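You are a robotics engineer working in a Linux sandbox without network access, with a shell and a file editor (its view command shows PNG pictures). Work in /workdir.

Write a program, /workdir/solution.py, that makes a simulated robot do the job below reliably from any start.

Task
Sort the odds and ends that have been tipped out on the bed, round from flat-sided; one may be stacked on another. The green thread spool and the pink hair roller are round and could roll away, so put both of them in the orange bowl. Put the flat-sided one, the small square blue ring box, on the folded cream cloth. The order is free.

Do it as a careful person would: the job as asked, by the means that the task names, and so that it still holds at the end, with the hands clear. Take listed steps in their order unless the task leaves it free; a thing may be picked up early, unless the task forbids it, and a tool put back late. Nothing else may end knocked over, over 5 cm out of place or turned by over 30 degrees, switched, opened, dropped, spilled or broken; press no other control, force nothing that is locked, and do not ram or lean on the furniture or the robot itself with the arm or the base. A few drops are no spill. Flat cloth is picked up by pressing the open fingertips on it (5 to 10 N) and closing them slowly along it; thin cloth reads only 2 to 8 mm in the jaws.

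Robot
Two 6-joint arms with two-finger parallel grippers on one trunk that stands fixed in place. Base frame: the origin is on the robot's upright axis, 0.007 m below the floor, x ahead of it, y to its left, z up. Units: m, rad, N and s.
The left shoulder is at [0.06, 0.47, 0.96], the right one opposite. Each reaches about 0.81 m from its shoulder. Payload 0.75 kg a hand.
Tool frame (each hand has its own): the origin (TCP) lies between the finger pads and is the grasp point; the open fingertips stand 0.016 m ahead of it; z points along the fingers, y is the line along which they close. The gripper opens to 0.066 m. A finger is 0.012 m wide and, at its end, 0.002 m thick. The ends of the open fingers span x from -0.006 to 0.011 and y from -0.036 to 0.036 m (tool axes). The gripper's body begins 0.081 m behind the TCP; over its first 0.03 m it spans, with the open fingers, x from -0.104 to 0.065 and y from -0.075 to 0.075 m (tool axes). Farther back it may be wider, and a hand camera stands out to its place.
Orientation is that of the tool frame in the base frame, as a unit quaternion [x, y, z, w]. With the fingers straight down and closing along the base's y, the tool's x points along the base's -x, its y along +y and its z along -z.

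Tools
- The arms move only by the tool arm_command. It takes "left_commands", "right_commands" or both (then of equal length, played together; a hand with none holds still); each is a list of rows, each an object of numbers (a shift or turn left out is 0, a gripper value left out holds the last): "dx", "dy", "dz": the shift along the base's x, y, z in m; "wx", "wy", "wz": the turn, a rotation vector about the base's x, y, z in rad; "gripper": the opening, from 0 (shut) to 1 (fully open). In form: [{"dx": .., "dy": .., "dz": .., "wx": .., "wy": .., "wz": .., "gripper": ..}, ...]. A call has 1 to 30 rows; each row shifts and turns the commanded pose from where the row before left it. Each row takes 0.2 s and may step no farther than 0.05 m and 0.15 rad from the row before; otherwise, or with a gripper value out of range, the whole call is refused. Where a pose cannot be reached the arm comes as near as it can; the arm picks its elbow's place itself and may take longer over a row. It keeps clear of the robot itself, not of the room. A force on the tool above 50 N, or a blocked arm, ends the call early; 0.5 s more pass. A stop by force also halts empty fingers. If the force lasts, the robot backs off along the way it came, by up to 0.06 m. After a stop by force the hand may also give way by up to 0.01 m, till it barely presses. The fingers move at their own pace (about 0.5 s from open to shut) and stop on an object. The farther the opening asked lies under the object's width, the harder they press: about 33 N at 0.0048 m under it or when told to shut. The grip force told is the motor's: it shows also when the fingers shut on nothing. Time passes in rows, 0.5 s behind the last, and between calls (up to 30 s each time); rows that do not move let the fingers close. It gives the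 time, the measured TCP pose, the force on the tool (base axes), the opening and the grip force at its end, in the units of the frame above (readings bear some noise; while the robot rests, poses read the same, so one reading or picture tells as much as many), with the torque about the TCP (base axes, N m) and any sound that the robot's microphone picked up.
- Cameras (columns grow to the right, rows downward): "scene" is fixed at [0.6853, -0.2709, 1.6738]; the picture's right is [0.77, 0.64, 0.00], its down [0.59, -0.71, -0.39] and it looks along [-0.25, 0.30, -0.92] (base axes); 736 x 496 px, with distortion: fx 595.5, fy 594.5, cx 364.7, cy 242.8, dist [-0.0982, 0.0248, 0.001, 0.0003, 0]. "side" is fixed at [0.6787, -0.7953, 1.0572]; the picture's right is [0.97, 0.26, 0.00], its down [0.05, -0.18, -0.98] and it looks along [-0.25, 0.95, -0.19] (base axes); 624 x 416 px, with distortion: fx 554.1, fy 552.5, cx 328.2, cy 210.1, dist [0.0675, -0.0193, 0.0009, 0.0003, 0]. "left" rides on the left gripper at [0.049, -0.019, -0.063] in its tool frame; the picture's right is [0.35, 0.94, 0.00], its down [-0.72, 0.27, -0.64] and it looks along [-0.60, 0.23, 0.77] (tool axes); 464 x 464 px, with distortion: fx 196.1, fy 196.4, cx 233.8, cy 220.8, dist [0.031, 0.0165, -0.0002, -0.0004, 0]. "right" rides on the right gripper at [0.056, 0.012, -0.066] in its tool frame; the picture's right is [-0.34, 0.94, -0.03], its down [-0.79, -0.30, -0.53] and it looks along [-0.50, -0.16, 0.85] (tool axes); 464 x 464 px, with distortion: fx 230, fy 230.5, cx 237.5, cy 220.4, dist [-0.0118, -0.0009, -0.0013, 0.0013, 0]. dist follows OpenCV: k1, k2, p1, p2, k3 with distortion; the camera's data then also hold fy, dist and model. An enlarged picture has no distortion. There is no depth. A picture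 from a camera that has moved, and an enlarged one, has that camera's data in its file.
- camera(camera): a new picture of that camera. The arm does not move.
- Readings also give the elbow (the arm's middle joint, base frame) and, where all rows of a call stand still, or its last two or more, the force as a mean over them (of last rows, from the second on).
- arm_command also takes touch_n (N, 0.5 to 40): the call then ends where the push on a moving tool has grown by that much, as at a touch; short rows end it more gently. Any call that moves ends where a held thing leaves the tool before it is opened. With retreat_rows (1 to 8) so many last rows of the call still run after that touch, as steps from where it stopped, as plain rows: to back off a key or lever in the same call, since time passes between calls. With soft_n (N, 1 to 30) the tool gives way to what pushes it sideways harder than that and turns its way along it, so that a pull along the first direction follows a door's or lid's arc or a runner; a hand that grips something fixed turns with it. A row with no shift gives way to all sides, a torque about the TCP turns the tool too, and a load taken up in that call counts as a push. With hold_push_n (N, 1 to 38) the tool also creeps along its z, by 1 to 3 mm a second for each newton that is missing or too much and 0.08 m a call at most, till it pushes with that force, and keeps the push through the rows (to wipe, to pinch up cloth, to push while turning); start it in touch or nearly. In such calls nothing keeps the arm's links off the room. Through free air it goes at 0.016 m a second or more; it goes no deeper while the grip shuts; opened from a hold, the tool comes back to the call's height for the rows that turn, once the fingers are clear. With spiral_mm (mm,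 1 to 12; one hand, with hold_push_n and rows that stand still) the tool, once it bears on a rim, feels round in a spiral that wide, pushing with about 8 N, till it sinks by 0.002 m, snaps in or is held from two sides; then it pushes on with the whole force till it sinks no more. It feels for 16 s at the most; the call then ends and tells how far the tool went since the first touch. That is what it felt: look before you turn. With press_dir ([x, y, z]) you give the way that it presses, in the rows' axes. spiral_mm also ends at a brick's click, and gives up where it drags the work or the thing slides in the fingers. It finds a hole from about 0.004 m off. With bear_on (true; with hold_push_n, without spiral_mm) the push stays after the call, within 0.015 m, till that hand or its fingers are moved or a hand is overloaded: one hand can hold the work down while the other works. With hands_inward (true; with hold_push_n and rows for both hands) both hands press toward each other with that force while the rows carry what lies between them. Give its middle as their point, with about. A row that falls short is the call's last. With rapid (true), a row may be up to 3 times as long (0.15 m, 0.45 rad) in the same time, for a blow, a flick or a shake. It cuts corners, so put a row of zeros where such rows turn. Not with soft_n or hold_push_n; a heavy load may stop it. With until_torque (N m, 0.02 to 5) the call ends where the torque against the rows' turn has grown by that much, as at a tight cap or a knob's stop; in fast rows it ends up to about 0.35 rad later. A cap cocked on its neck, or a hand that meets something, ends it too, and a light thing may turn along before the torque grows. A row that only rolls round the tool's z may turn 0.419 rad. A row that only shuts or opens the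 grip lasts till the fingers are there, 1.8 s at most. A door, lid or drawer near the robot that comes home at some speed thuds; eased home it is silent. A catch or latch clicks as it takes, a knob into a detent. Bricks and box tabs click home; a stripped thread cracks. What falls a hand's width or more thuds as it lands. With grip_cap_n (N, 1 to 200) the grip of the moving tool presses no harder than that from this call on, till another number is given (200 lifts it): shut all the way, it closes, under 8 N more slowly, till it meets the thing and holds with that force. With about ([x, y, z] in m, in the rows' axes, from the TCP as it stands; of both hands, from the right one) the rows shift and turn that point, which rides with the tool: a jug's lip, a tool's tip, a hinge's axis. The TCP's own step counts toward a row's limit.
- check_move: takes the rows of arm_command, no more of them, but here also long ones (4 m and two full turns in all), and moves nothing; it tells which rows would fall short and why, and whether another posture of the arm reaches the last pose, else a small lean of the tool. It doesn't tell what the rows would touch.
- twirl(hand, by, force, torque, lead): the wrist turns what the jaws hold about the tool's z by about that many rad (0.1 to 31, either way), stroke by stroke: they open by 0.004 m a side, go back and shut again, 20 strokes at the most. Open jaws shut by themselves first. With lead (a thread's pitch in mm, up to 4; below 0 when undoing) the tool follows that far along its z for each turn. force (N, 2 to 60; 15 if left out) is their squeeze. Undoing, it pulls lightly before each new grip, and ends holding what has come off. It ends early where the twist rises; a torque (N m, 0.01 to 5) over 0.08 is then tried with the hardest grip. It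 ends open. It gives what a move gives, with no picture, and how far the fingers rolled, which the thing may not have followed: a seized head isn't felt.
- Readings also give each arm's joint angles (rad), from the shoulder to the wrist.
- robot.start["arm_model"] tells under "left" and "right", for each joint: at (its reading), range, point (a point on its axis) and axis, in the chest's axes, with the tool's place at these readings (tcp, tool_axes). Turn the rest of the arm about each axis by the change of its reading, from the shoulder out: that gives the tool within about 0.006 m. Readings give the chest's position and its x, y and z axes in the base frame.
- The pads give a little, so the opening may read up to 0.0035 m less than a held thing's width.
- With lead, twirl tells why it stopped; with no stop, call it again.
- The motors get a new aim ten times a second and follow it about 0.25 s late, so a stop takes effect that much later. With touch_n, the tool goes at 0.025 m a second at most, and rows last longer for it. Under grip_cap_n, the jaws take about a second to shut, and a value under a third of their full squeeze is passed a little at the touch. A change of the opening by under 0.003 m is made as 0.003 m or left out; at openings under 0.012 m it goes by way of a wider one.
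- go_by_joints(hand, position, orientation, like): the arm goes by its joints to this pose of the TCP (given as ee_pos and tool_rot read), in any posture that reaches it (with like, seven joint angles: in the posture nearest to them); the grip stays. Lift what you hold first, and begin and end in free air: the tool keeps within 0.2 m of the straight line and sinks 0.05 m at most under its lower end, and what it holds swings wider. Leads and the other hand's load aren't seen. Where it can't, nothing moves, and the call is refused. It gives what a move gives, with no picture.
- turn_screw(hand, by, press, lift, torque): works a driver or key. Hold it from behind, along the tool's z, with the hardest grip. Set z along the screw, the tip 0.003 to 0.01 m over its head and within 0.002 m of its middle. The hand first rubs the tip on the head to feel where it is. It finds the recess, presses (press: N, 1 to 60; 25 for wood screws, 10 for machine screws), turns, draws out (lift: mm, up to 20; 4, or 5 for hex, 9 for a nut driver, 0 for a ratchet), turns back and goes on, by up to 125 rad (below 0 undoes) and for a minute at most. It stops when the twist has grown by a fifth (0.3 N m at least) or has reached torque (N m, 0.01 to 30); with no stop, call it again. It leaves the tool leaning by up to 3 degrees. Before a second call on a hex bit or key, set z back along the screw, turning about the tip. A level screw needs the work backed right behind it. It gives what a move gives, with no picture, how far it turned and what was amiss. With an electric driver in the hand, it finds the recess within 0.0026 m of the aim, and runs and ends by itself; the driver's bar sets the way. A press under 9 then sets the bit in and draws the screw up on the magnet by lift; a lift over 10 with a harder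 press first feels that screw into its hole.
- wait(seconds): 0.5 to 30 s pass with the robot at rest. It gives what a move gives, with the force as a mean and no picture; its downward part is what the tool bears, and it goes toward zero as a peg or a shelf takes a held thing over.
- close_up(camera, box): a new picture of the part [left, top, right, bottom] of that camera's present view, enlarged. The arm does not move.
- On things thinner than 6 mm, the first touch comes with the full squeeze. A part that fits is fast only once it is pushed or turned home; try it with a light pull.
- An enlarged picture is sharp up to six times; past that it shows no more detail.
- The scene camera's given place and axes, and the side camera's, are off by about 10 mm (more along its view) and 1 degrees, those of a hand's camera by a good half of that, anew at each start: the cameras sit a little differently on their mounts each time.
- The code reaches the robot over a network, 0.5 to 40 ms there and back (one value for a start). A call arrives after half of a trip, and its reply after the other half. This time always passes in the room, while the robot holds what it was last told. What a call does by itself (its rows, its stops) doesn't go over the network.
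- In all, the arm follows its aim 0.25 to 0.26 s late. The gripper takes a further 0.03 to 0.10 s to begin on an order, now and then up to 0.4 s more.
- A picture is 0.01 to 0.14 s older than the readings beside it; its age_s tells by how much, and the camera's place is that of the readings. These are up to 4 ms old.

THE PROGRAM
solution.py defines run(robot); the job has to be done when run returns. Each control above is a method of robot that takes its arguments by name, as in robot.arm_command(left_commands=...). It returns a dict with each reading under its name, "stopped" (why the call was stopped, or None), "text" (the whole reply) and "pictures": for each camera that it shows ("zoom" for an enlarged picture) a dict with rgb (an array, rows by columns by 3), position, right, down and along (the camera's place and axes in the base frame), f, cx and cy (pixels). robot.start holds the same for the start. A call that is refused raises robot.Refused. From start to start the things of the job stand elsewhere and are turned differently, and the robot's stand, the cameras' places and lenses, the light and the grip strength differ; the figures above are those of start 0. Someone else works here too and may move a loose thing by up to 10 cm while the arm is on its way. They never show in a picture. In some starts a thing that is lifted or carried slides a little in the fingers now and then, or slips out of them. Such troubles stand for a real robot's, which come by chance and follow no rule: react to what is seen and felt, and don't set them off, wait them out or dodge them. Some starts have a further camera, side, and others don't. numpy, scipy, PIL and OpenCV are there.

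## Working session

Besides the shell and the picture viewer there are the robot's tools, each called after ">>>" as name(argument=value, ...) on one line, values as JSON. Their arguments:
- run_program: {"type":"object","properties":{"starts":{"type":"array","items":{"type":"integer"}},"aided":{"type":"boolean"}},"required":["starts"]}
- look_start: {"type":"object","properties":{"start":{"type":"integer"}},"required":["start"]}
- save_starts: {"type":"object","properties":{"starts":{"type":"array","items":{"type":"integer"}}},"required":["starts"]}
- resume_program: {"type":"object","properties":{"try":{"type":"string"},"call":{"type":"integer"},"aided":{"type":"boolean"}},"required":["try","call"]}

Start 0 reads:
time: 0.0
left_ee_pos: [0.3361, 0.112, 1.051]
left_tool_rot: [0.0, 1.0, 0.005, -0.004]
left_ft_force: [-0.3, -0.5, 0.0]
left_ft_torque: [0.01, 0.01, 0.0]
left_opening: 0.066
left_finger_force: 0.0
left_joint angles: [0.913, 0.34, 0.0, 1.138, 0.0, 1.677, 0.913]
left_elbow: [0.155, 0.3459, 1.2228]
right_ee_pos: [0.3186, -0.1549, 1.0412]
right_tool_rot: [0.0, 1.0, -0.006, -0.003]
right_ft_force: [0.1, 0.3, 0.0]
right_ft_torque: [0.03, 0.05, -0.02]
right_opening: 0.066
right_finger_force: 0.0
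right_joint angles: [0.885, 0.173, 0.0, 1.414, -0.002, 1.569, 0.883]
right_elbow: [0.1301, -0.3851, 1.2449]
chest position: [-0.0001, 0.0003, 0.9599]
chest axes: [[1.0, -0.0001, 0.0], [0.0001, 1.0, 0.0], [0.0, 0.0, 1.0]]
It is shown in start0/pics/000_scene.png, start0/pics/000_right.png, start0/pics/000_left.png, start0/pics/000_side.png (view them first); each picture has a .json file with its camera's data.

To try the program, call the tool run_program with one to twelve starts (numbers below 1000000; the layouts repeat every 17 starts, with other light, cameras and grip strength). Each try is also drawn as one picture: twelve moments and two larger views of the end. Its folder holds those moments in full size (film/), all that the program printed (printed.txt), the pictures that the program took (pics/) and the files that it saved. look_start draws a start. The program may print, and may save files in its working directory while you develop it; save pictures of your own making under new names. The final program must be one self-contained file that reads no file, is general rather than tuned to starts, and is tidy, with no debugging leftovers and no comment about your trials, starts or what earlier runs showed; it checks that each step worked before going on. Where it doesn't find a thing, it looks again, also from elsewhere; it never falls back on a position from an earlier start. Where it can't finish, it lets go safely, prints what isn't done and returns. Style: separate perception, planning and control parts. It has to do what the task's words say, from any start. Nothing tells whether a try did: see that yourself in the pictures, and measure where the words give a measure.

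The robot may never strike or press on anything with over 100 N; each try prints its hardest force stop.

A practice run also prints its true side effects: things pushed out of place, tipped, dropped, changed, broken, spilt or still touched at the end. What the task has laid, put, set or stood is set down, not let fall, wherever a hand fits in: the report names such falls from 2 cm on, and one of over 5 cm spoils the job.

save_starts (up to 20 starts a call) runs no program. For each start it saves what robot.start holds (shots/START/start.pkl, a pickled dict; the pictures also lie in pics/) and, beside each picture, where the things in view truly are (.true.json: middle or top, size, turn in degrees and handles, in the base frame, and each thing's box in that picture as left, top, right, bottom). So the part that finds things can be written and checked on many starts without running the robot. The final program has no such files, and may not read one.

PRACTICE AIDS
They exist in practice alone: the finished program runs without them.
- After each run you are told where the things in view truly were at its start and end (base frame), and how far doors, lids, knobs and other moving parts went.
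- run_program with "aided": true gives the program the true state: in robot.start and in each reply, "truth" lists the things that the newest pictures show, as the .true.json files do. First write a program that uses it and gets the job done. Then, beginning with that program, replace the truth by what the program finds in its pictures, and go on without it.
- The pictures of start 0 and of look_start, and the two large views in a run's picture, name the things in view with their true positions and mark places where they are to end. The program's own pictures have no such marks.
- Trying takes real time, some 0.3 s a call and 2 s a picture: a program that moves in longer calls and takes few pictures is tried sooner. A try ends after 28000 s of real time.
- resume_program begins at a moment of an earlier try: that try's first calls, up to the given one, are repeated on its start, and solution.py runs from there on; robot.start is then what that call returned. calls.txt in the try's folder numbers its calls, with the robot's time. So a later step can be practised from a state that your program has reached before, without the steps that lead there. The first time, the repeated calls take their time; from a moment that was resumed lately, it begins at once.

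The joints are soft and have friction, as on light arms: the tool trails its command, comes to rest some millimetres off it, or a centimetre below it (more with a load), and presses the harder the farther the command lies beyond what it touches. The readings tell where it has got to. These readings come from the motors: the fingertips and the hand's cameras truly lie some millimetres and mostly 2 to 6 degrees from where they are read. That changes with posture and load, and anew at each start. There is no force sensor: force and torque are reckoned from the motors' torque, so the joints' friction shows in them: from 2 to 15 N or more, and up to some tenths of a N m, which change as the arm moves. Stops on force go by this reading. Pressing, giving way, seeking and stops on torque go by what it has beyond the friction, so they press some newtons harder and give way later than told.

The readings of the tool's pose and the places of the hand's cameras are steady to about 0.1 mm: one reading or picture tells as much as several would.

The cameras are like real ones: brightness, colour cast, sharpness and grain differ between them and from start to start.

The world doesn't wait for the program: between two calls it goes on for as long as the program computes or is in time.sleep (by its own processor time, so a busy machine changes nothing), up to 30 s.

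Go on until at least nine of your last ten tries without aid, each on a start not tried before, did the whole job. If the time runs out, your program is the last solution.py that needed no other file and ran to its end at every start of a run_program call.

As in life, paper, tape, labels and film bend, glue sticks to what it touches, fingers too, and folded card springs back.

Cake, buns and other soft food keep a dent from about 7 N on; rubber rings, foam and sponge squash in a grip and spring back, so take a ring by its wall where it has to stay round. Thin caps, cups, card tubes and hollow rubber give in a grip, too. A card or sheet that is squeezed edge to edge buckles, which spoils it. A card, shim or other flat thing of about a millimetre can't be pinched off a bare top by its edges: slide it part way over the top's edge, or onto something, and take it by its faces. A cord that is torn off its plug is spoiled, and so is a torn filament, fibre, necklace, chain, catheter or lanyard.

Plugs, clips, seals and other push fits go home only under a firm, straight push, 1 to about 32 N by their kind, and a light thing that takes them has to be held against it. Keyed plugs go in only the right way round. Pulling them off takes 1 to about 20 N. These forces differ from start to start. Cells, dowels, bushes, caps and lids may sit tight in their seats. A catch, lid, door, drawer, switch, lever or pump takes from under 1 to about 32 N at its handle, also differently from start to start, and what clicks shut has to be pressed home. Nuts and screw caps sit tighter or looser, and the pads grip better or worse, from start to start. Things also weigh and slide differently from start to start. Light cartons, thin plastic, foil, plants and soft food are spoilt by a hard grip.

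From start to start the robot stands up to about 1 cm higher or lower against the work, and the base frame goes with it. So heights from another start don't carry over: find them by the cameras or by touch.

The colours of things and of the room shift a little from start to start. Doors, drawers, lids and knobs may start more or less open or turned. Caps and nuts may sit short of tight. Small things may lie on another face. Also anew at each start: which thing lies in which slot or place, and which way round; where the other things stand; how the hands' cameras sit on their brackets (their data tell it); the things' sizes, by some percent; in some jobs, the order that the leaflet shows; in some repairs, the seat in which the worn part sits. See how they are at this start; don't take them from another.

```bash
cd /workdir; ls -laR . | head -50; cat start0/pics/*.json; nproc; free -g; python3 -c "import cv2, numpy, scipy; print(cv2.__version__, numpy.__version__, scipy.__version__)"; python3 --version
```

```text
.:
total 16
drwxr-xr-x  4 agent agent 4096 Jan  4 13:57 .
drwxr-xr-x 22 root  root  4096 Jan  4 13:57 ..
drwxr-xr-x  2 agent agent 4096 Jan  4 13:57 pics
drwxr-xr-x  3 agent agent 4096 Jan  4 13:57 start0

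./pics:
total 8
drwxr-xr-x 2 agent agent 4096 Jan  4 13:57 .
drwxr-xr-x 4 agent agent 4096 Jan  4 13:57 ..

./start0:
total 12
drwxr-xr-x 3 agent agent 4096 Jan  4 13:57 .
drwxr-xr-x 4 agent agent 4096 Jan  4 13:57 ..
drwxr-xr-x 2 agent agent 4096 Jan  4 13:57 pics

./start0/pics:
total 1536
drwxr-xr-x 2 agent agent   4096 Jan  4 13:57 .
drwxr-xr-x 3 agent agent   4096 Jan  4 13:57 ..
-rw-r--r-- 1 agent agent    274 Jan  1  1970 000_left.json
-rw-r--r-- 1 agent agent 296686 Jan  1  1970 000_left.png
-rw-r--r-- 1 agent agent    277 Jan  1  1970 000_right.json
-rw-r--r-- 1 agent agent 282370 Jan  1  1970 000_right.png
-rw-r--r-- 1 agent agent    274 Jan  1  1970 000_scene.json
-rw-r--r-- 1 agent agent 564464 Jan  1  1970 000_scene.png
-rw-r--r-- 1 agent agent    276 Jan  1  1970 000_side.json
-rw-r--r-- 1 agent agent 399991 Jan  1  1970 000_side.png
{"position": [0.2878, 0.0936, 1.1134], "right": [-0.3545, 0.935, 0.0122], "down": [0.7268, 0.2673, 0.6328], "along": [0.5884, 0.2331, -0.7742], "f": 196.1, "cx": 233.8, "cy": 220.8, "fy": 196.4, "dist": [0.031, 0.0165, -0.0002, -0.0004, 0], "model": "radial", "age_s": 0.04}{"position": [0.2636, -0.1433, 1.1075], "right": [0.3392, 0.9406, 0.01], "down": [0.7987, -0.2936, 0.5251], "along": [0.4969, -0.1702, -0.851], "f": 230.0, "cx": 237.5, "cy": 220.4, "fy": 230.5, "dist": [-0.0118, -0.0009, -0.0013, 0.0013, 0], "model": "radial", "age_s": 0.052}{"position": [0.6853, -0.2709, 1.6738], "right": [0.769, 0.6392, 0.0], "down": [0.5887, -0.7082, -0.3898], "along": [-0.2492, 0.2998, -0.9209], "f": 595.5, "cx": 364.7, "cy": 242.8, "fy": 594.5, "dist": [-0.0982, 0.0248, 0.001, 0.0003, 0], "model": "radial", "age_s": 0.049}{"position": [0.6787, -0.7953, 1.0572], "right": [0.9659, 0.2589, 0.0], "down": [0.0485, -0.1809, -0.9823], "along":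 [-0.2543, 0.9488, -0.1873], "f": 554.1, "cx": 328.2, "cy": 210.1, "fy": 552.5, "dist": [0.0675, -0.0193, 0.0009, 0.0003, 0], "model": "radial", "age_s": 0.062}2
               total        used        free      shared  buff/cache   available
Mem:               3           0           3           0           0           3
Swap:              0           0           0
4.12.0 2.3.5 1.16.1
Python 3.13.15
```

View /workdir/start0/pics/000_scene.png

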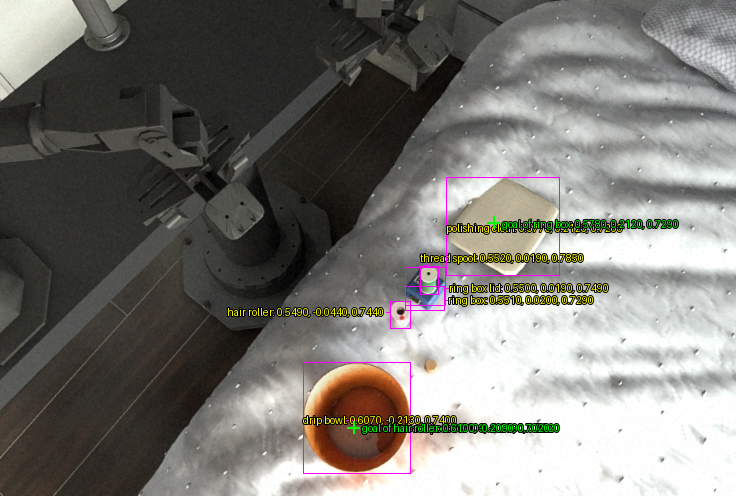

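View /workdir/start0/pics/000_right.png

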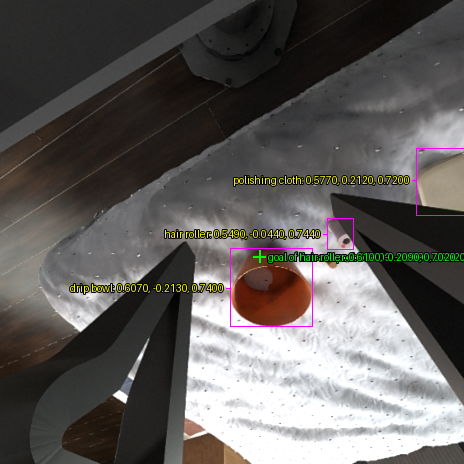

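View /workdir/start0/pics/000_left.png

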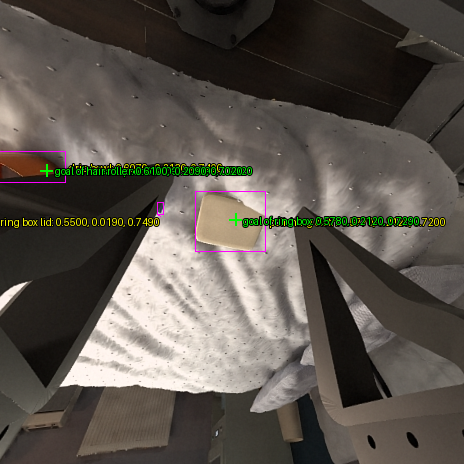

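View /workdir/start0/pics/000_side.png

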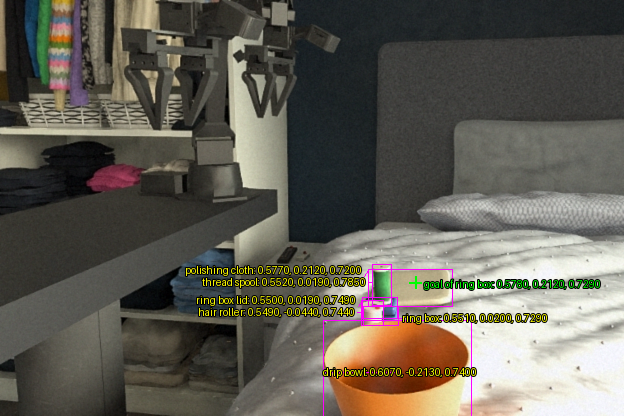

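>>> save_starts(starts=[0,1,2,3,4,5,6,7,8,9,10,11,12,13,14,15,16,17,18,19])

```text
shots/0: start.pkl, pics/000_scene.true.json, pics/000_right.true.json, pics/000_left.true.json, pics/000_side.true.json
shots/1: start.pkl, pics/000_scene.true.json, pics/000_right.true.json, pics/000_left.true.json, pics/000_side.true.json
shots/2: start.pkl, pics/000_scene.true.json, pics/000_right.true.json, pics/000_left.true.json, pics/000_side.true.json
shots/3: start.pkl, pics/000_scene.true.json, pics/000_right.true.json, pics/000_left.true.json, pics/000_side.true.json
shots/4: start.pkl, pics/000_scene.true.json, pics/000_right.true.json, pics/000_left.true.json, pics/000_side.true.json
shots/5: start.pkl, pics/000_scene.true.json, pics/000_right.true.json, pics/000_left.true.json, pics/000_side.true.json
start 6: the simulator could not run this start; take another
shots/7: start.pkl, pics/000_scene.true.json, pics/000_right.true.json, pics/000_left.true.json, pics/000_side.true.json
shots/8: start.pkl, pics/000_scene.true.json, pics/000_right.true.json, pics/000_left.true.json, pics/000_side.true.json
shots/9: start.pkl, pics/000_scene.true.json, pics/000_right.true.json, pics/000_left.true.json, pics/000_side.true.json
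start 10: the simulator could not run this start; take another
shots/11: start.pkl, pics/000_scene.true.json, pics/000_right.true.json, pics/000_left.true.json, pics/000_side.true.json
start 12: the simulator could not run this start; take another
shots/13: start.pkl, pics/000_scene.true.json, pics/000_right.true.json, pics/000_left.true.json, pics/000_side.true.json
shots/14: start.pkl, pics/000_scene.true.json, pics/000_right.true.json, pics/000_left.true.json, pics/000_side.true.json
shots/15: start.pkl, pics/000_scene.true.json, pics/000_right.true.json, pics/000_left.true.json, pics/000_side.true.json
shots/16: start.pkl, pics/000_scene.true.json, pics/000_right.true.json, pics/000_left.true.json, pics/000_side.true.json
shots/17: start.pkl, pics/000_scene.true.json, pics/000_right.true.json, pics/000_left.true.json, pics/000_side.true.json
shots/18: start.pkl, pics/000_scene.true.json, pics/000_right.true.json, pics/000_left.true.json, pics/000_side.true.json
shots/19: start.pkl, pics/000_scene.true.json, pics/000_right.true.json, pics/000_left.true.json, pics/000_side.true.json
```

```bash
cd /workdir; ls -R shots/0; cat shots/0/pics/000_scene.true.json; echo; cat shots/0/pics/000_right.true.json; echo; python3 -c "
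import pickle
d=pickle.load(open('shots/0/start.pkl','rb'))
for k,v in d.items():
    if k=='pictures':
        for c,p in v.items():
            print(c,{a:(b if a!='rgb' else b.shape) for a,b in p.items()})
    else: print(k,repr(v))
"
```

```text
shots/0:
pics
start.pkl

shots/0/pics:
000_left.json
000_left.png
000_left.true.json
000_right.json
000_right.png
000_right.true.json
000_scene.json
000_scene.png
000_scene.true.json
000_side.json
000_side.png
000_side.true.json
{"time_s": 0.0, "things": [{"name": "thread spool", "centre": [0.552, 0.019, 0.785], "size": [0.027, 0.027, 0.056], "yaw": 6.0, "tilt": 4, "foot_top_z": [0.756, 0.814], "box": [420, 266, 438, 294]}, {"name": "drip bowl", "centre": [0.607, -0.213, 0.74], "size": [0.16, 0.156, 0.091], "yaw": 4.0, "tilt": 7, "foot_top_z": [0.681, 0.798], "box": [303, 362, 410, 473]}, {"name": "hair roller", "centre": [0.549, -0.044, 0.744], "size": [0.032, 0.032, 0.06], "yaw": -41.0, "tilt": 4, "foot_top_z": [0.712, 0.775], "box": [390, 301, 410, 328]}, {"name": "ring box", "centre": [0.551, 0.02, 0.729], "size": [0.05, 0.05, 0.025], "yaw": 3.0, "tilt": 4, "foot_top_z": [0.715, 0.743], "box": [405, 286, 444, 310]}, {"name": "polishing cloth", "centre": [0.577, 0.212, 0.72], "size": [0.142, 0.162, 0.012], "yaw": 3.0, "tilt": 7, "foot_top_z": [0.703, 0.737], "box": [446, 177, 559, 275]}, {"name": "ring box lid", "centre": [0.55, 0.019, 0.749], "handles": [[0.552, -0.009, 0.744]], "moves": "turns", "axis": [-1.0, -0.06, -0.07], "pivot": [0.549, 0.046, 0.741], "now": -0.0, "shut_open": [0.0, 100.0], "box": [405, 267, 445, 305]}]}
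{"time_s": 0.0, "things": [{"name": "thread spool", "centre": [0.552, 0.019, 0.785], "size": [0.027, 0.027, 0.056], "yaw": 6.0, "tilt": 4, "foot_top_z": [0.756, 0.814]}, {"name": "drip bowl", "centre": [0.607, -0.213, 0.74], "size": [0.16, 0.156, 0.091], "yaw": 4.0, "tilt": 7, "foot_top_z": [0.681, 0.798], "box": [230, 248, 312, 326]}, {"name": "hair roller", "centre": [0.549, -0.044, 0.744], "size": [0.032, 0.032, 0.06], "yaw": -41.0, "tilt": 4, "foot_top_z": [0.712, 0.775], "box": [327, 218, 353, 249]}, {"name": "ring box", "centre": [0.551, 0.02, 0.729], "size": [0.05, 0.05, 0.025], "yaw": 3.0, "tilt": 4, "foot_top_z": [0.715, 0.743]}, {"name": "polishing cloth", "centre": [0.577, 0.212, 0.72], "size": [0.142, 0.162, 0.012], "yaw": 3.0, "tilt": 7, "foot_top_z": [0.703, 0.737], "box": [416, 148, 491, 215]}, {"name": "ring box lid", "centre": [0.55, 0.019, 0.749], "handles": [[0.552, -0.009, 0.744]], "moves": "turns", "axis": [-1.0, -0.06, -0.07], "pivot": [0.549, 0.046, 0.741], "now": -0.0, "shut_open": [0.0, 100.0]}]}
stopped None
text 'time: 0.0\nleft_ee_pos: [0.3361, 0.112, 1.051]\nleft_tool_rot: [0.0, 1.0, 0.005, -0.004]\nleft_ft_force: [-0.3, -0.5, 0.0]\nleft_ft_torque: [0.01, 0.01, 0.0]\nleft_opening: 0.066\nleft_finger_force: 0.0\nleft_joint angles: [0.913, 0.34, 0.0, 1.138, 0.0, 1.677, 0.913]\nleft_elbow: [0.155, 0.3459, 1.2228]\nright_ee_pos: [0.3186, -0.1549, 1.0412]\nright_tool_rot: [0.0, 1.0, -0.006, -0.003]\nright_ft_force: [0.1, 0.3, 0.0]\nright_ft_torque: [0.03, 0.05, -0.02]\nright_opening: 0.066\nright_finger_force: 0.0\nright_joint angles: [0.885, 0.173, 0.0, 1.414, -0.002, 1.569, 0.883]\nright_elbow: [0.1301, -0.3851, 1.2449]\nchest position: [-0.0001, 0.0003, 0.9599]\nchest axes: [[1.0, -0.0001, 0.0], [0.0001, 1.0, 0.0], [0.0, 0.0, 1.0]]'
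time 0.0
left_ee_pos [0.3361, 0.112, 1.051]
left_tool_rot [0.0, 1.0, 0.005, -0.004]
left_ft_force [-0.3, -0.5, 0.0]
left_ft_torque [0.01, 0.01, 0.0]
left_opening 0.066
left_finger_force 0.0
left_joint angles [0.913, 0.34, 0.0, 1.138, 0.0, 1.677, 0.913]
left_elbow [0.155, 0.3459, 1.2228]
right_ee_pos [0.3186, -0.1549, 1.0412]
right_tool_rot [0.0, 1.0, -0.006, -0.003]
right_ft_force [0.1, 0.3, 0.0]
right_ft_torque [0.03, 0.05, -0.02]
right_opening 0.066
right_finger_force 0.0
right_joint angles [0.885, 0.173, 0.0, 1.414, -0.002, 1.569, 0.883]
right_elbow [0.1301, -0.3851, 1.2449]
chest position [-0.0001, 0.0003, 0.9599]
chest axes [[1.0, -0.0001, 0.0], [0.0001, 1.0, 0.0], [0.0, 0.0, 1.0]]
scene {'position': array([ 0.6853, -0.2709,  1.6738]), 'right': array([0.769 , 0.6392, 0.    ]), 'down': array([ 0.5887, -0.7082, -0.3898]), 'along': array([-0.2492,  0.2998, -0.9209]), 'f': 595.5, 'cx': 364.7, 'cy': 242.8, 'fy': 594.5, 'dist': array([-0.0982,  0.0248,  0.001 ,  0.0003,  0.    ]), 'model': 'radial', 'age_s': 0.049, 'rgb': (496, 736, 3)}
right {'position': array([ 0.2636, -0.1433,  1.1075]), 'right': array([0.3392, 0.9406, 0.01  ]), 'down': array([ 0.7987, -0.2936,  0.5251]), 'along': array([ 0.4969, -0.1702, -0.851 ]), 'f': 230.0, 'cx': 237.5, 'cy': 220.4, 'fy': 230.5, 'dist': array([-0.0118, -0.0009, -0.0013,  0.0013,  0.    ]), 'model': 'radial', 'age_s': 0.052, 'rgb': (464, 464, 3)}
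left {'position': array([0.2878, 0.0936, 1.1134]), 'right': array([-0.3545,  0.935 ,  0.0122]), 'down': array([0.7268, 0.2673, 0.6328]), 'along': array([ 0.5884,  0.2331, -0.7742]), 'f': 196.1, 'cx': 233.8, 'cy': 220.8, 'fy': 196.4, 'dist': array([ 0.031 ,  0.0165, -0.0002, -0.0004,  0.    ]), 'model': 'radial', 'age_s': 0.04, 'rgb': (464, 464, 3)}
side {'position': array([ 0.6787, -0.7953,  1.0572]), 'right': array([0.9659, 0.2589, 0.    ]), 'down': array([ 0.0485, -0.1809, -0.9823]), 'along': array([-0.2543,  0.9488, -0.1873]), 'f': 554.1, 'cx': 328.2, 'cy': 210.1, 'fy': 552.5, 'dist': array([ 0.0675, -0.0193,  0.0009,  0.0003,  0.    ]), 'model': 'radial', 'age_s': 0.062, 'rgb': (416, 624, 3)}
arm_model {'left': {'at': [0.91351, 0.33964, 0.0, 1.13813, 0.0007, 1.67796, 0.91263], 'range': [[-3.05433, 3.05433], [-1.81514, 1.22173], [0.0, 0.0], [0.03491, 3.10669], [-3.05433, 3.05433], [-1.8326, 2.19911], [-3.05433, 3.05433]], 'point': [[0.06, 0.47, -0.0481], [0.06, 0.47, 0.0], [0.06, 0.47, 0.0], [0.1554, 0.3464, 0.263], [0.277, 0.1888, 0.2816], [0.3379, 0.1099, 0.2909], [0.3369, 0.1111, 0.1861]], 'axis': [[0.0, 0.0, -1.0], [0.7917, 0.611, 0.0], [0.0, 0.0, 0.0], [0.7917, 0.611, 0.0], [-0.6083, 0.7883, -0.0928], [0.7917, 0.6109, -0.0008], [0.0093, -0.0107, 0.9999]], 'slides': [False, False, False, False, False, False, False], 'tcp': [0.3361, 0.1121, 0.0911], 'tool_axes': [[-1.0, 0.0002, 0.0085], [0.0003, 0.9999, 0.0107], [-0.0085, 0.0107, -0.9999]]}, 'right': {'at': [0.88418, 0.17279, 0.0, 1.41284, -0.00192, 1.56957, 0.88261], 'range': [[-3.05433, 3.05433], [-1.81514, 1.22173], [0.0, 0.0], [0.03491, 3.10669], [-3.05433, 3.05433], [-1.8326, 2.19911], [-3.05433, 3.05433]], 'point': [[0.06, -0.47, -0.048], [0.06, -0.47, 0.0], [0.06, -0.47, 0.0], [0.1299, -0.3847, 0.2853], [0.2567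, -0.2301, 0.2823], [0.3201, -0.1527, 0.2808], [0.3193, -0.154, 0.1761]], 'axis': [[0.0, 0.0, 1.0], [-0.7734, 0.6339, 0.0], [0.0, 0.0, 0.0], [-0.7734, 0.6339, 0.0], [0.6339, 0.7733, -0.0149], [-0.7734, 0.6339, -0.0019], [-0.0072, -0.0118, -0.9999]], 'slides': [False, False, False, False, False, False, False], 'tcp': [0.3187, -0.1551, 0.0811], 'tool_axes': [[-1.0, -0.0008, 0.0064], [-0.0009, 0.9999, -0.0118], [-0.0064, -0.0118, -0.9999]]}}
```

```bash
cd /workdir; python3 -c "
import json,glob,os
for s in sorted(map(int,os.listdir('shots'))):
    f=f'shots/{s}/pics/000_scene.true.json'
    if not os.path.exists(f): continue
    d=json.load(open(f))
    print(s)
    for t in (d if isinstance(d,list) else d.get('things',d)):
        print('   ',t)
"
```

```text
0
    {'name': 'thread spool', 'centre': [0.552, 0.019, 0.785], 'size': [0.027, 0.027, 0.056], 'yaw': 6.0, 'tilt': 4, 'foot_top_z': [0.756, 0.814], 'box': [420, 266, 438, 294]}
    {'name': 'drip bowl', 'centre': [0.607, -0.213, 0.74], 'size': [0.16, 0.156, 0.091], 'yaw': 4.0, 'tilt': 7, 'foot_top_z': [0.681, 0.798], 'box': [303, 362, 410, 473]}
    {'name': 'hair roller', 'centre': [0.549, -0.044, 0.744], 'size': [0.032, 0.032, 0.06], 'yaw': -41.0, 'tilt': 4, 'foot_top_z': [0.712, 0.775], 'box': [390, 301, 410, 328]}
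    {'name': 'ring box', 'centre': [0.551, 0.02, 0.729], 'size': [0.05, 0.05, 0.025], 'yaw': 3.0, 'tilt': 4, 'foot_top_z': [0.715, 0.743], 'box': [405, 286, 444, 310]}
    {'name': 'polishing cloth', 'centre': [0.577, 0.212, 0.72], 'size': [0.142, 0.162, 0.012], 'yaw': 3.0, 'tilt': 7, 'foot_top_z': [0.703, 0.737], 'box': [446, 177, 559, 275]}
    {'name': 'ring box lid', 'centre': [0.55, 0.019, 0.749], 'handles': [[0.552, -0.009, 0.744]], 'moves': 'turns', 'axis': [-1.0, -0.06, -0.07], 'pivot': [0.549, 0.046, 0.741], 'now': -0.0, 'shut_open': [0.0, 100.0], 'box': [405, 267, 445, 305]}
1
    {'name': 'thread spool', 'centre': [0.448, -0.082, 0.786], 'size': [0.027, 0.027, 0.056], 'yaw': 7.0, 'tilt': 4, 'foot_top_z': [0.757, 0.815], 'box': [286, 240, 305, 257]}
    {'name': 'drip bowl', 'centre': [0.504, -0.311, 0.741], 'size': [0.16, 0.156, 0.091], 'yaw': 0.0, 'tilt': 7, 'foot_top_z': [0.682, 0.799], 'box': [356, 102, 443, 199]}
    {'name': 'hair roller', 'centre': [0.447, -0.165, 0.743], 'size': [0.032, 0.032, 0.06], 'yaw': -142.0, 'tilt': 4, 'foot_top_z': [0.712, 0.775], 'box': [332, 215, 352, 239]}
    {'name': 'ring box', 'centre': [0.449, -0.082, 0.73], 'size': [0.05, 0.05, 0.025], 'yaw': 4.0, 'tilt': 4, 'foot_top_z': [0.716, 0.744]}
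    {'name': 'polishing cloth', 'centre': [0.474, 0.11, 0.721], 'size': [0.142, 0.162, 0.012], 'yaw': 4.0, 'tilt': 7, 'foot_top_z': [0.705, 0.738], 'box': [132, 237, 254, 338]}
    {'name': 'ring box lid', 'centre': [0.447, -0.082, 0.75], 'handles': [[0.449, -0.111, 0.746]], 'moves': 'turns', 'axis': [-1.0, -0.06, -0.07], 'pivot': [0.446, -0.056, 0.742], 'now': -0.0, 'shut_open': [0.0, 100.0], 'box': [278, 231, 318, 271]}
    {'name': 'cork', 'centre': [0.542, -0.165, 0.716], 'size': [0.022, 0.022, 0.022], 'yaw': -12.0, 'tilt': 3, 'foot_top_z': [0.704, 0.728], 'box': [309, 176, 321, 189]}
2
    {'name': 'thread spool', 'centre': [0.418, -0.138, 0.787], 'size': [0.027, 0.027, 0.056], 'yaw': -4.0, 'tilt': 4, 'foot_top_z': [0.758, 0.816], 'box': [326, 264, 341, 284]}
    {'name': 'drip bowl', 'centre': [0.423, -0.368, 0.742], 'size': [0.16, 0.156, 0.091], 'yaw': -13.0, 'tilt': 7, 'foot_top_z': [0.684, 0.8], 'box': [260, 128, 342, 209]}
    {'name': 'hair roller', 'centre': [0.468, -0.198, 0.747], 'size': [0.032, 0.032, 0.06], 'yaw': 106.0, 'tilt': 13, 'foot_top_z': [0.714, 0.78], 'box': [289, 243, 313, 270]}
    {'name': 'ring box', 'centre': [0.419, -0.138, 0.732], 'size': [0.05, 0.05, 0.025], 'yaw': -7.0, 'tilt': 4, 'foot_top_z': [0.717, 0.746], 'box': [320, 275, 349, 295]}
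    {'name': 'polishing cloth', 'centre': [0.478, 0.047, 0.723], 'size': [0.142, 0.162, 0.012], 'yaw': -7.0, 'tilt': 7, 'foot_top_z': [0.706, 0.74], 'box': [288, 334, 368, 433]}
    {'name': 'ring box lid', 'centre': [0.418, -0.138, 0.752], 'handles': [[0.415, -0.167, 0.747]], 'moves': 'turns', 'axis': [-0.99, 0.11, -0.07], 'pivot': [0.421, -0.112, 0.744], 'now': -0.0, 'shut_open': [0.0, 100.0], 'box': [320, 261, 349, 293]}
    {'name': 'cork', 'centre': [0.509, -0.253, 0.718], 'size': [0.022, 0.022, 0.022], 'yaw': -44.0, 'tilt': 3, 'foot_top_z': [0.706, 0.73], 'box': [272, 234, 283, 246]}
3
    {'name': 'thread spool', 'centre': [0.397, -0.135, 0.781], 'size': [0.027, 0.027, 0.056], 'yaw': -4.0, 'tilt': 4, 'foot_top_z': [0.752, 0.81], 'box': [366, 275, 383, 298]}
    {'name': 'drip bowl', 'centre': [0.413, -0.369, 0.736], 'size': [0.16, 0.156, 0.091], 'yaw': -15.0, 'tilt': 7, 'foot_top_z': [0.678, 0.794], 'box': [220, 176, 308, 264]}
    {'name': 'hair roller', 'centre': [0.361, -0.213, 0.738], 'size': [0.032, 0.032, 0.06], 'yaw': -106.0, 'tilt': 7, 'foot_top_z': [0.706, 0.77], 'box': [342, 237, 362, 265]}
    {'name': 'ring box', 'centre': [0.398, -0.135, 0.725], 'size': [0.05, 0.05, 0.025], 'yaw': -6.0, 'tilt': 4, 'foot_top_z': [0.711, 0.74], 'box': [356, 292, 393, 313]}
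    {'name': 'polishing cloth', 'centre': [0.453, 0.05, 0.717], 'size': [0.142, 0.162, 0.012], 'yaw': -6.0, 'tilt': 7, 'foot_top_z': [0.7, 0.734], 'box': [381, 334, 491, 441]}
    {'name': 'ring box lid', 'centre': [0.397, -0.136, 0.746], 'handles': [[0.394, -0.164, 0.741]], 'moves': 'turns', 'axis': [-0.99, 0.1, -0.07], 'pivot': [0.4, -0.109, 0.738], 'now': -0.0, 'shut_open': [0.0, 100.0], 'box': [356, 273, 393, 309]}
    {'name': 'cork', 'centre': [0.499, -0.224, 0.713], 'size': [0.022, 0.022, 0.022], 'yaw': 31.0, 'tilt': 3, 'foot_top_z': [0.701, 0.724], 'box': [296, 304, 308, 317]}
4
    {'name': 'thread spool', 'centre': [0.414, -0.121, 0.78], 'size': [0.027, 0.027, 0.056], 'yaw': -4.0, 'tilt': 4, 'foot_top_z': [0.752, 0.809], 'box': [389, 288, 403, 312]}
    {'name': 'drip bowl', 'centre': [0.434, -0.359, 0.735], 'size': [0.16, 0.156, 0.091], 'yaw': -5.0, 'tilt': 7, 'foot_top_z': [0.677, 0.794], 'box': [230, 244, 313, 327]}
    {'name': 'hair roller', 'centre': [0.389, -0.197, 0.738], 'size': [0.032, 0.032, 0.06], 'yaw': -130.0, 'tilt': 7, 'foot_top_z': [0.706, 0.77], 'box': [350, 273, 370, 300]}
    {'name': 'ring box', 'centre': [0.414, -0.121, 0.725], 'size': [0.05, 0.05, 0.025], 'yaw': -6.0, 'tilt': 4, 'foot_top_z': [0.711, 0.739], 'box': [380, 302, 411, 325]}
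    {'name': 'polishing cloth', 'centre': [0.471, 0.064, 0.716], 'size': [0.142, 0.162, 0.012], 'yaw': -6.0, 'tilt': 7, 'foot_top_z': [0.699, 0.733], 'box': [433, 314, 528, 404]}
    {'name': 'ring box lid', 'centre': [0.413, -0.121, 0.745], 'handles': [[0.411, -0.15, 0.74]], 'moves': 'turns', 'axis': [-0.99, 0.1, -0.07], 'pivot': [0.416, -0.095, 0.737], 'now': -0.0, 'shut_open': [0.0, 100.0], 'box': [379, 290, 411, 321]}
    {'name': 'cork', 'centre': [0.505, -0.212, 0.711], 'size': [0.022, 0.022, 0.022], 'yaw': -18.0, 'tilt': 3, 'foot_top_z': [0.7, 0.723], 'box': [334, 337, 345, 350]}
5
    {'name': 'thread spool', 'centre': [0.45, -0.121, 0.774], 'size': [0.027, 0.027, 0.056], 'yaw': -1.0, 'tilt': 4, 'foot_top_z': [0.745, 0.803], 'box': [321, 285, 338, 309]}
    {'name': 'drip bowl', 'centre': [0.47, -0.358, 0.728], 'size': [0.16, 0.156, 0.091], 'yaw': -4.0, 'tilt': 7, 'foot_top_z': [0.67, 0.786], 'box': [157, 203, 249, 294]}
    {'name': 'hair roller', 'centre': [0.453, -0.191, 0.733], 'size': [0.032, 0.032, 0.06], 'yaw': 104.0, 'tilt': 4, 'foot_top_z': [0.701, 0.764], 'box': [283, 272, 308, 299]}
    {'name': 'ring box', 'centre': [0.45, -0.121, 0.718], 'size': [0.05, 0.05, 0.025], 'yaw': -3.0, 'tilt': 4, 'foot_top_z': [0.704, 0.733], 'box': [313, 299, 351, 324]}
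    {'name': 'polishing cloth', 'centre': [0.498, 0.067, 0.71], 'size': [0.142, 0.162, 0.012], 'yaw': -3.0, 'tilt': 7, 'foot_top_z': [0.693, 0.727], 'box': [358, 323, 471, 439]}
    {'name': 'ring box lid', 'centre': [0.449, -0.121, 0.739], 'handles': [[0.448, -0.15, 0.734]], 'moves': 'turns', 'axis': [-1.0, 0.05, -0.07], 'pivot': [0.451, -0.095, 0.731], 'now': -0.0, 'shut_open': [0.0, 100.0], 'box': [313, 283, 351, 321]}
    {'name': 'cork', 'centre': [0.557, -0.237, 0.705], 'size': [0.022, 0.022, 0.022], 'yaw': -4.0, 'tilt': 3, 'foot_top_z': [0.694, 0.717], 'box': [239, 323, 252, 337]}
7
    {'name': 'thread spool', 'centre': [0.464, -0.088, 0.769], 'size': [0.027, 0.027, 0.056], 'yaw': 3.0, 'tilt': 4, 'foot_top_z': [0.74, 0.798], 'box': [377, 272, 396, 294]}
    {'name': 'drip bowl', 'centre': [0.501, -0.324, 0.723], 'size': [0.16, 0.156, 0.091], 'yaw': 0.0, 'tilt': 7, 'foot_top_z': [0.665, 0.781], 'box': [237, 162, 325, 250]}
    {'name': 'hair roller', 'centre': [0.444, -0.154, 0.728], 'size': [0.032, 0.032, 0.06], 'yaw': -84.0, 'tilt': 7, 'foot_top_z': [0.695, 0.76], 'box': [359, 240, 377, 267]}
    {'name': 'ring box', 'centre': [0.466, -0.089, 0.713], 'size': [0.05, 0.05, 0.025], 'yaw': 0.0, 'tilt': 4, 'foot_top_z': [0.699, 0.727], 'box': [366, 287, 402, 307]}
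    {'name': 'polishing cloth', 'centre': [0.502, 0.101, 0.704], 'size': [0.142, 0.162, 0.012], 'yaw': 0.0, 'tilt': 7, 'foot_top_z': [0.688, 0.721], 'box': [386, 322, 493, 438]}
    {'name': 'ring box lid', 'centre': [0.464, -0.089, 0.733], 'handles': [[0.465, -0.118, 0.729]], 'moves': 'turns', 'axis': [-1.0, 0.0, -0.07], 'pivot': [0.465, -0.063, 0.725], 'now': -0.0, 'shut_open': [0.0, 100.0], 'box': [367, 268, 404, 304]}
    {'name': 'cork', 'centre': [0.561, -0.159, 0.7], 'size': [0.022, 0.022, 0.022], 'yaw': -10.0, 'tilt': 3, 'foot_top_z': [0.688, 0.712], 'box': [315, 292, 327, 303]}
8
    {'name': 'thread spool', 'centre': [0.431, -0.11, 0.772], 'size': [0.027, 0.027, 0.056], 'yaw': -4.0, 'tilt': 4, 'foot_top_z': [0.743, 0.801], 'box': [380, 309, 398, 338]}
    {'name': 'drip bowl', 'centre': [0.439, -0.344, 0.726], 'size': [0.16, 0.156, 0.091], 'yaw': -10.0, 'tilt': 7, 'foot_top_z': [0.668, 0.785], 'box': [177, 322, 287, 434]}
    {'name': 'hair roller', 'centre': [0.44, -0.215, 0.709], 'size': [0.032, 0.032, 0.06], 'yaw': 151.0, 'tilt': 105, 'foot_top_z': [0.681, 0.736], 'box': [302, 342, 347, 377]}
    {'name': 'ring box', 'centre': [0.431, -0.109, 0.716], 'size': [0.05, 0.05, 0.025], 'yaw': -6.0, 'tilt': 4, 'foot_top_z': [0.702, 0.73], 'box': [369, 321, 407, 352]}
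    {'name': 'polishing cloth', 'centre': [0.489, 0.075, 0.708], 'size': [0.142, 0.162, 0.012], 'yaw': -6.0, 'tilt': 7, 'foot_top_z': [0.691, 0.724], 'box': [451, 289, 575, 386]}
    {'name': 'ring box lid', 'centre': [0.429, -0.11, 0.736], 'handles': [[0.427, -0.138, 0.732]], 'moves': 'turns', 'axis': [-0.99, 0.11, -0.07], 'pivot': [0.433, -0.083, 0.729], 'now': -0.0, 'shut_open': [0.0, 100.0], 'box': [367, 310, 407, 347]}
    {'name': 'cork', 'centre': [0.54, -0.216, 0.704], 'size': [0.022, 0.022, 0.022], 'yaw': -35.0, 'tilt': 3, 'foot_top_z': [0.692, 0.716], 'box': [337, 416, 350, 432]}
9
    {'name': 'thread spool', 'centre': [0.471, -0.118, 0.786], 'size': [0.027, 0.027, 0.056], 'yaw': 2.0, 'tilt': 4, 'foot_top_z': [0.757, 0.815], 'box': [324, 243, 340, 261]}
    {'name': 'drip bowl', 'centre': [0.499, -0.348, 0.741], 'size': [0.16, 0.156, 0.091], 'yaw': -2.0, 'tilt': 7, 'foot_top_z': [0.682, 0.799], 'box': [201, 96, 300, 186]}
    {'name': 'hair roller', 'centre': [0.489, -0.195, 0.744], 'size': [0.032, 0.032, 0.06], 'yaw': -119.0, 'tilt': 4, 'foot_top_z': [0.712, 0.776], 'box': [290, 207, 314, 231]}
    {'name': 'ring box', 'centre': [0.471, -0.117, 0.731], 'size': [0.05, 0.05, 0.025], 'yaw': 0.0, 'tilt': 4, 'foot_top_z': [0.716, 0.745], 'box': [317, 254, 352, 273]}
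    {'name': 'polishing cloth', 'centre': [0.509, 0.073, 0.722], 'size': [0.142, 0.162, 0.012], 'yaw': 0.0, 'tilt': 7, 'foot_top_z': [0.705, 0.739], 'box': [312, 302, 415, 420]}
    {'name': 'cork', 'centre': [0.569, -0.219, 0.717], 'size': [0.022, 0.022, 0.022], 'yaw': -1.0, 'tilt': 3, 'foot_top_z': [0.705, 0.729], 'box': [251, 225, 265, 238]}
    {'name': 'ring box lid', 'centre': [0.47, -0.118, 0.751], 'handles': [[0.47, -0.146, 0.746]], 'moves': 'turns', 'axis': [-1.0, 0.0, -0.07], 'pivot': [0.47, -0.091, 0.743], 'now': -0.0, 'shut_open': [0.0, 100.0], 'box': [315, 234, 353, 272]}
11
    {'name': 'thread spool', 'centre': [0.423, -0.082, 0.784], 'size': [0.027, 0.027, 0.056], 'yaw': 1.0, 'tilt': 4, 'foot_top_z': [0.756, 0.813], 'box': [334, 271, 349, 294]}
    {'name': 'drip bowl', 'centre': [0.452, -0.314, 0.739], 'size': [0.16, 0.156, 0.091], 'yaw': -1.0, 'tilt': 7, 'foot_top_z': [0.681, 0.797], 'box': [245, 140, 330, 224]}
    {'name': 'hair roller', 'centre': [0.377, -0.143, 0.742], 'size': [0.032, 0.032, 0.06], 'yaw': 88.0, 'tilt': 8, 'foot_top_z': [0.709, 0.775], 'box': [345, 236, 364, 265]}
    {'name': 'ring box', 'centre': [0.422, -0.081, 0.729], 'size': [0.05, 0.05, 0.025], 'yaw': -1.0, 'tilt': 4, 'foot_top_z': [0.715, 0.743]}
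    {'name': 'polishing cloth', 'centre': [0.464, 0.108, 0.72], 'size': [0.142, 0.162, 0.012], 'yaw': -1.0, 'tilt': 7, 'foot_top_z': [0.703, 0.737], 'box': [308, 342, 397, 451]}
    {'name': 'ring box lid', 'centre': [0.421, -0.081, 0.749], 'handles': [[0.421, -0.11, 0.744]], 'moves': 'turns', 'axis': [-1.0, 0.02, -0.07], 'pivot': [0.422, -0.055, 0.741], 'now': -0.0, 'shut_open': [0.0, 100.0], 'box': [327, 272, 360, 303]}
    {'name': 'cork', 'centre': [0.489, -0.171, 0.714], 'size': [0.022, 0.022, 0.022], 'yaw': -40.0, 'tilt': 3, 'foot_top_z': [0.702, 0.726], 'box': [291, 256, 303, 268]}
13
    {'name': 'thread spool', 'centre': [0.459, -0.067, 0.784], 'size': [0.027, 0.027, 0.056], 'yaw': 0.0, 'tilt': 4, 'foot_top_z': [0.755, 0.813], 'box': [380, 263, 400, 294]}
    {'name': 'drip bowl', 'centre': [0.485, -0.294, 0.738], 'size': [0.16, 0.156, 0.091], 'yaw': -11.0, 'tilt': 7, 'foot_top_z': [0.68, 0.797], 'box': [225, 349, 342, 470]}
    {'name': 'hair roller', 'centre': [0.466, -0.141, 0.742], 'size': [0.032, 0.032, 0.06], 'yaw': -159.0, 'tilt': 4, 'foot_top_z': [0.71, 0.773], 'box': [345, 311, 370, 339]}
    {'name': 'ring box', 'centre': [0.459, -0.066, 0.728], 'size': [0.05, 0.05, 0.025], 'yaw': -1.0, 'tilt': 4, 'foot_top_z': [0.714, 0.742], 'box': [368, 287, 413, 313]}
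    {'name': 'polishing cloth', 'centre': [0.501, 0.123, 0.719], 'size': [0.142, 0.162, 0.012], 'yaw': -1.0, 'tilt': 7, 'foot_top_z': [0.702, 0.736], 'box': [427, 175, 559, 288]}
    {'name': 'ring box lid', 'centre': [0.458, -0.067, 0.748], 'handles': [[0.458, -0.095, 0.743]], 'moves': 'turns', 'axis': [-1.0, 0.02, -0.07], 'pivot': [0.459, -0.04, 0.74], 'now': -0.0, 'shut_open': [0.0, 100.0], 'box': [367, 272, 413, 307]}
    {'name': 'cork', 'centre': [0.573, -0.165, 0.715], 'size': [0.022, 0.022, 0.022], 'yaw': 34.0, 'tilt': 3, 'foot_top_z': [0.704, 0.727], 'box': [392, 384, 407, 399]}
14
    {'name': 'thread spool', 'centre': [0.411, -0.105, 0.785], 'size': [0.027, 0.027, 0.056], 'yaw': 9.0, 'tilt': 4, 'foot_top_z': [0.756, 0.814], 'box': [383, 288, 402, 318]}
    {'name': 'drip bowl', 'centre': [0.481, -0.333, 0.74], 'size': [0.16, 0.156, 0.091], 'yaw': 7.0, 'tilt': 7, 'foot_top_z': [0.682, 0.798], 'box': [190, 330, 300, 443]}
    {'name': 'hair roller', 'centre': [0.425, -0.183, 0.743], 'size': [0.032, 0.032, 0.06], 'yaw': 177.0, 'tilt': 4, 'foot_top_z': [0.711, 0.774], 'box': [331, 317, 356, 347]}
    {'name': 'ring box', 'centre': [0.412, -0.104, 0.729], 'size': [0.05, 0.05, 0.025], 'yaw': 7.0, 'tilt': 4, 'foot_top_z': [0.715, 0.744], 'box': [371, 305, 412, 335]}
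    {'name': 'polishing cloth', 'centre': [0.436, 0.094, 0.721], 'size': [0.142, 0.162, 0.012], 'yaw': 10.0, 'tilt': 7, 'foot_top_z': [0.705, 0.738], 'box': [452, 256, 580, 360]}
    {'name': 'ring box lid', 'centre': [0.411, -0.105, 0.75], 'handles': [[0.414, -0.133, 0.745]], 'moves': 'turns', 'axis': [-0.99, -0.11, -0.07], 'pivot': [0.408, -0.079, 0.742], 'now': -0.0, 'shut_open': [0.0, 100.0], 'box': [371, 291, 412, 330]}
    {'name': 'cork', 'centre': [0.513, -0.214, 0.715], 'size': [0.022, 0.022, 0.022], 'yaw': 52.0, 'tilt': 3, 'foot_top_z': [0.703, 0.727], 'box': [331, 389, 345, 405]}
15
    {'name': 'thread spool', 'centre': [0.486, -0.052, 0.781], 'size': [0.027, 0.027, 0.056], 'yaw': 8.0, 'tilt': 4, 'foot_top_z': [0.752, 0.81], 'box': [371, 297, 390, 322]}
    {'name': 'drip bowl', 'centre': [0.548, -0.282, 0.735], 'size': [0.16, 0.156, 0.091], 'yaw': 7.0, 'tilt': 7, 'foot_top_z': [0.677, 0.793], 'box': [164, 251, 270, 353]}
    {'name': 'hair roller', 'centre': [0.47, -0.129, 0.738], 'size': [0.032, 0.032, 0.06], 'yaw': -55.0, 'tilt': 7, 'foot_top_z': [0.706, 0.771], 'box': [321, 273, 349, 301]}
    {'name': 'ring box', 'centre': [0.486, -0.052, 0.725], 'size': [0.05, 0.05, 0.025], 'yaw': 6.0, 'tilt': 4, 'foot_top_z': [0.711, 0.739], 'box': [362, 323, 393, 332]}
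    {'name': 'polishing cloth', 'centre': [0.502, 0.141, 0.716], 'size': [0.142, 0.162, 0.012], 'yaw': 6.0, 'tilt': 7, 'foot_top_z': [0.699, 0.733], 'box': [437, 308, 552, 418]}
    {'name': 'ring box lid', 'centre': [0.485, -0.052, 0.745], 'handles': [[0.488, -0.081, 0.74]], 'moves': 'turns', 'axis': [-0.99, -0.11, -0.07], 'pivot': [0.482, -0.026, 0.737], 'now': -0.0, 'shut_open': [0.0, 100.0], 'box': [359, 293, 399, 330]}
    {'name': 'cork', 'centre': [0.603, -0.126, 0.712], 'size': [0.022, 0.022, 0.022], 'yaw': 26.0, 'tilt': 3, 'foot_top_z': [0.701, 0.724], 'box': [305, 364, 319, 378]}
16
    {'name': 'thread spool', 'centre': [0.428, -0.036, 0.768], 'size': [0.027, 0.027, 0.056], 'yaw': 5.0, 'tilt': 4, 'foot_top_z': [0.739, 0.797], 'box': [396, 306, 417, 333]}
    {'name': 'drip bowl', 'centre': [0.492, -0.261, 0.723], 'size': [0.16, 0.156, 0.091], 'yaw': 16.0, 'tilt': 7, 'foot_top_z': [0.665, 0.782], 'box': [191, 263, 298, 369]}
    {'name': 'hair roller', 'centre': [0.414, -0.122, 0.725], 'size': [0.032, 0.032, 0.06], 'yaw': 118.0, 'tilt': 7, 'foot_top_z': [0.692, 0.757], 'box': [340, 285, 366, 315]}
    {'name': 'ring box', 'centre': [0.43, -0.036, 0.712], 'size': [0.05, 0.05, 0.025], 'yaw': 5.0, 'tilt': 4, 'foot_top_z': [0.698, 0.726], 'box': [385, 336, 418, 346]}
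    {'name': 'polishing cloth', 'centre': [0.451, 0.156, 0.704], 'size': [0.142, 0.162, 0.012], 'yaw': 5.0, 'tilt': 7, 'foot_top_z': [0.687, 0.721], 'box': [462, 323, 579, 434]}
    {'name': 'ring box lid', 'centre': [0.429, -0.037, 0.732], 'handles': [[0.432, -0.065, 0.728]], 'moves': 'turns', 'axis': [-0.99, -0.08, -0.07], 'pivot': [0.427, -0.011, 0.725], 'now': -0.0, 'shut_open': [0.0, 100.0], 'box': [383, 305, 424, 343]}
    {'name': 'cork', 'centre': [0.546, -0.122, 0.699], 'size': [0.022, 0.022, 0.022], 'yaw': -30.0, 'tilt': 3, 'foot_top_z': [0.688, 0.711], 'box': [322, 378, 336, 393]}
17
    {'name': 'thread spool', 'centre': [0.55, 0.019, 0.785], 'size': [0.027, 0.027, 0.056], 'yaw': 6.0, 'tilt': 4, 'foot_top_z': [0.756, 0.813], 'box': [325, 261, 342, 286]}
    {'name': 'drip bowl', 'centre': [0.607, -0.213, 0.74], 'size': [0.16, 0.156, 0.091], 'yaw': 3.0, 'tilt': 7, 'foot_top_z': [0.681, 0.798], 'box': [191, 144, 282, 234]}
    {'name': 'hair roller', 'centre': [0.549, -0.043, 0.744], 'size': [0.032, 0.032, 0.06], 'yaw': -41.0, 'tilt': 4, 'foot_top_z': [0.712, 0.775], 'box': [305, 236, 327, 265]}
    {'name': 'ring box', 'centre': [0.552, 0.02, 0.729], 'size': [0.05, 0.05, 0.025], 'yaw': 3.0, 'tilt': 4, 'foot_top_z': [0.715, 0.743], 'box': [316, 279, 354, 303]}
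    {'name': 'polishing cloth', 'centre': [0.577, 0.212, 0.72], 'size': [0.142, 0.162, 0.012], 'yaw': 3.0, 'tilt': 7, 'foot_top_z': [0.703, 0.737], 'box': [323, 326, 436, 448]}
    {'name': 'ring box lid', 'centre': [0.55, 0.019, 0.749], 'handles': [[0.552, -0.009, 0.744]], 'moves': 'turns', 'axis': [-1.0, -0.06, -0.07], 'pivot': [0.549, 0.046, 0.741], 'now': -0.0, 'shut_open': [0.0, 100.0], 'box': [316, 261, 354, 299]}
18
    {'name': 'thread spool', 'centre': [0.447, -0.082, 0.786], 'size': [0.027, 0.027, 0.056], 'yaw': 4.0, 'tilt': 4, 'foot_top_z': [0.757, 0.815], 'box': [400, 287, 419, 307]}
    {'name': 'drip bowl', 'centre': [0.504, -0.311, 0.741], 'size': [0.16, 0.156, 0.091], 'yaw': 1.0, 'tilt': 7, 'foot_top_z': [0.682, 0.799], 'box': [218, 308, 319, 414]}
    {'name': 'hair roller', 'centre': [0.445, -0.166, 0.743], 'size': [0.032, 0.032, 0.06], 'yaw': -142.0, 'tilt': 7, 'foot_top_z': [0.711, 0.776], 'box': [343, 296, 368, 316]}
    {'name': 'ring box', 'centre': [0.449, -0.082, 0.73], 'size': [0.05, 0.05, 0.025], 'yaw': 4.0, 'tilt': 4, 'foot_top_z': [0.716, 0.744], 'box': [389, 289, 423, 317]}
    {'name': 'polishing cloth', 'centre': [0.474, 0.11, 0.721], 'size': [0.142, 0.162, 0.012], 'yaw': 4.0, 'tilt': 7, 'foot_top_z': [0.705, 0.738], 'box': [466, 249, 581, 344]}
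    {'name': 'ring box lid', 'centre': [0.447, -0.082, 0.75], 'handles': [[0.45, -0.111, 0.746]], 'moves': 'turns', 'axis': [-1.0, -0.06, -0.07], 'pivot': [0.446, -0.056, 0.742], 'now': -0.0, 'shut_open': [0.0, 100.0], 'box': [388, 279, 427, 316]}
19
    {'name': 'thread spool', 'centre': [0.417, -0.137, 0.787], 'size': [0.027, 0.027, 0.056], 'yaw': -4.0, 'tilt': 4, 'foot_top_z': [0.758, 0.816], 'box': [399, 291, 418, 321]}
    {'name': 'drip bowl', 'centre': [0.423, -0.369, 0.742], 'size': [0.16, 0.156, 0.091], 'yaw': -14.0, 'tilt': 7, 'foot_top_z': [0.684, 0.8], 'box': [236, 366, 348, 483]}
    {'name': 'hair roller', 'centre': [0.45, -0.2, 0.746], 'size': [0.032, 0.032, 0.06], 'yaw': 95.0, 'tilt': 4, 'foot_top_z': [0.715, 0.777], 'box': [382, 343, 405, 371]}
    {'name': 'ring box', 'centre': [0.419, -0.138, 0.732], 'size': [0.05, 0.05, 0.025], 'yaw': -7.0, 'tilt': 4, 'foot_top_z': [0.717, 0.746], 'box': [386, 314, 429, 341]}
    {'name': 'polishing cloth', 'centre': [0.478, 0.047, 0.723], 'size': [0.142, 0.162, 0.012], 'yaw': -7.0, 'tilt': 7, 'foot_top_z': [0.706, 0.74], 'box': [448, 217, 577, 326]}
    {'name': 'ring box lid', 'centre': [0.418, -0.138, 0.752], 'handles': [[0.415, -0.167, 0.747]], 'moves': 'turns', 'axis': [-0.99, 0.11, -0.07], 'pivot': [0.421, -0.112, 0.744], 'now': -0.0, 'shut_open': [0.0, 100.0], 'box': [386, 300, 429, 335]}
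    {'name': 'cork', 'centre': [0.509, -0.253, 0.718], 'size': [0.022, 0.022, 0.022], 'yaw': -44.0, 'tilt': 3, 'foot_top_z': [0.706, 0.73], 'box': [390, 407, 405, 423]}
```

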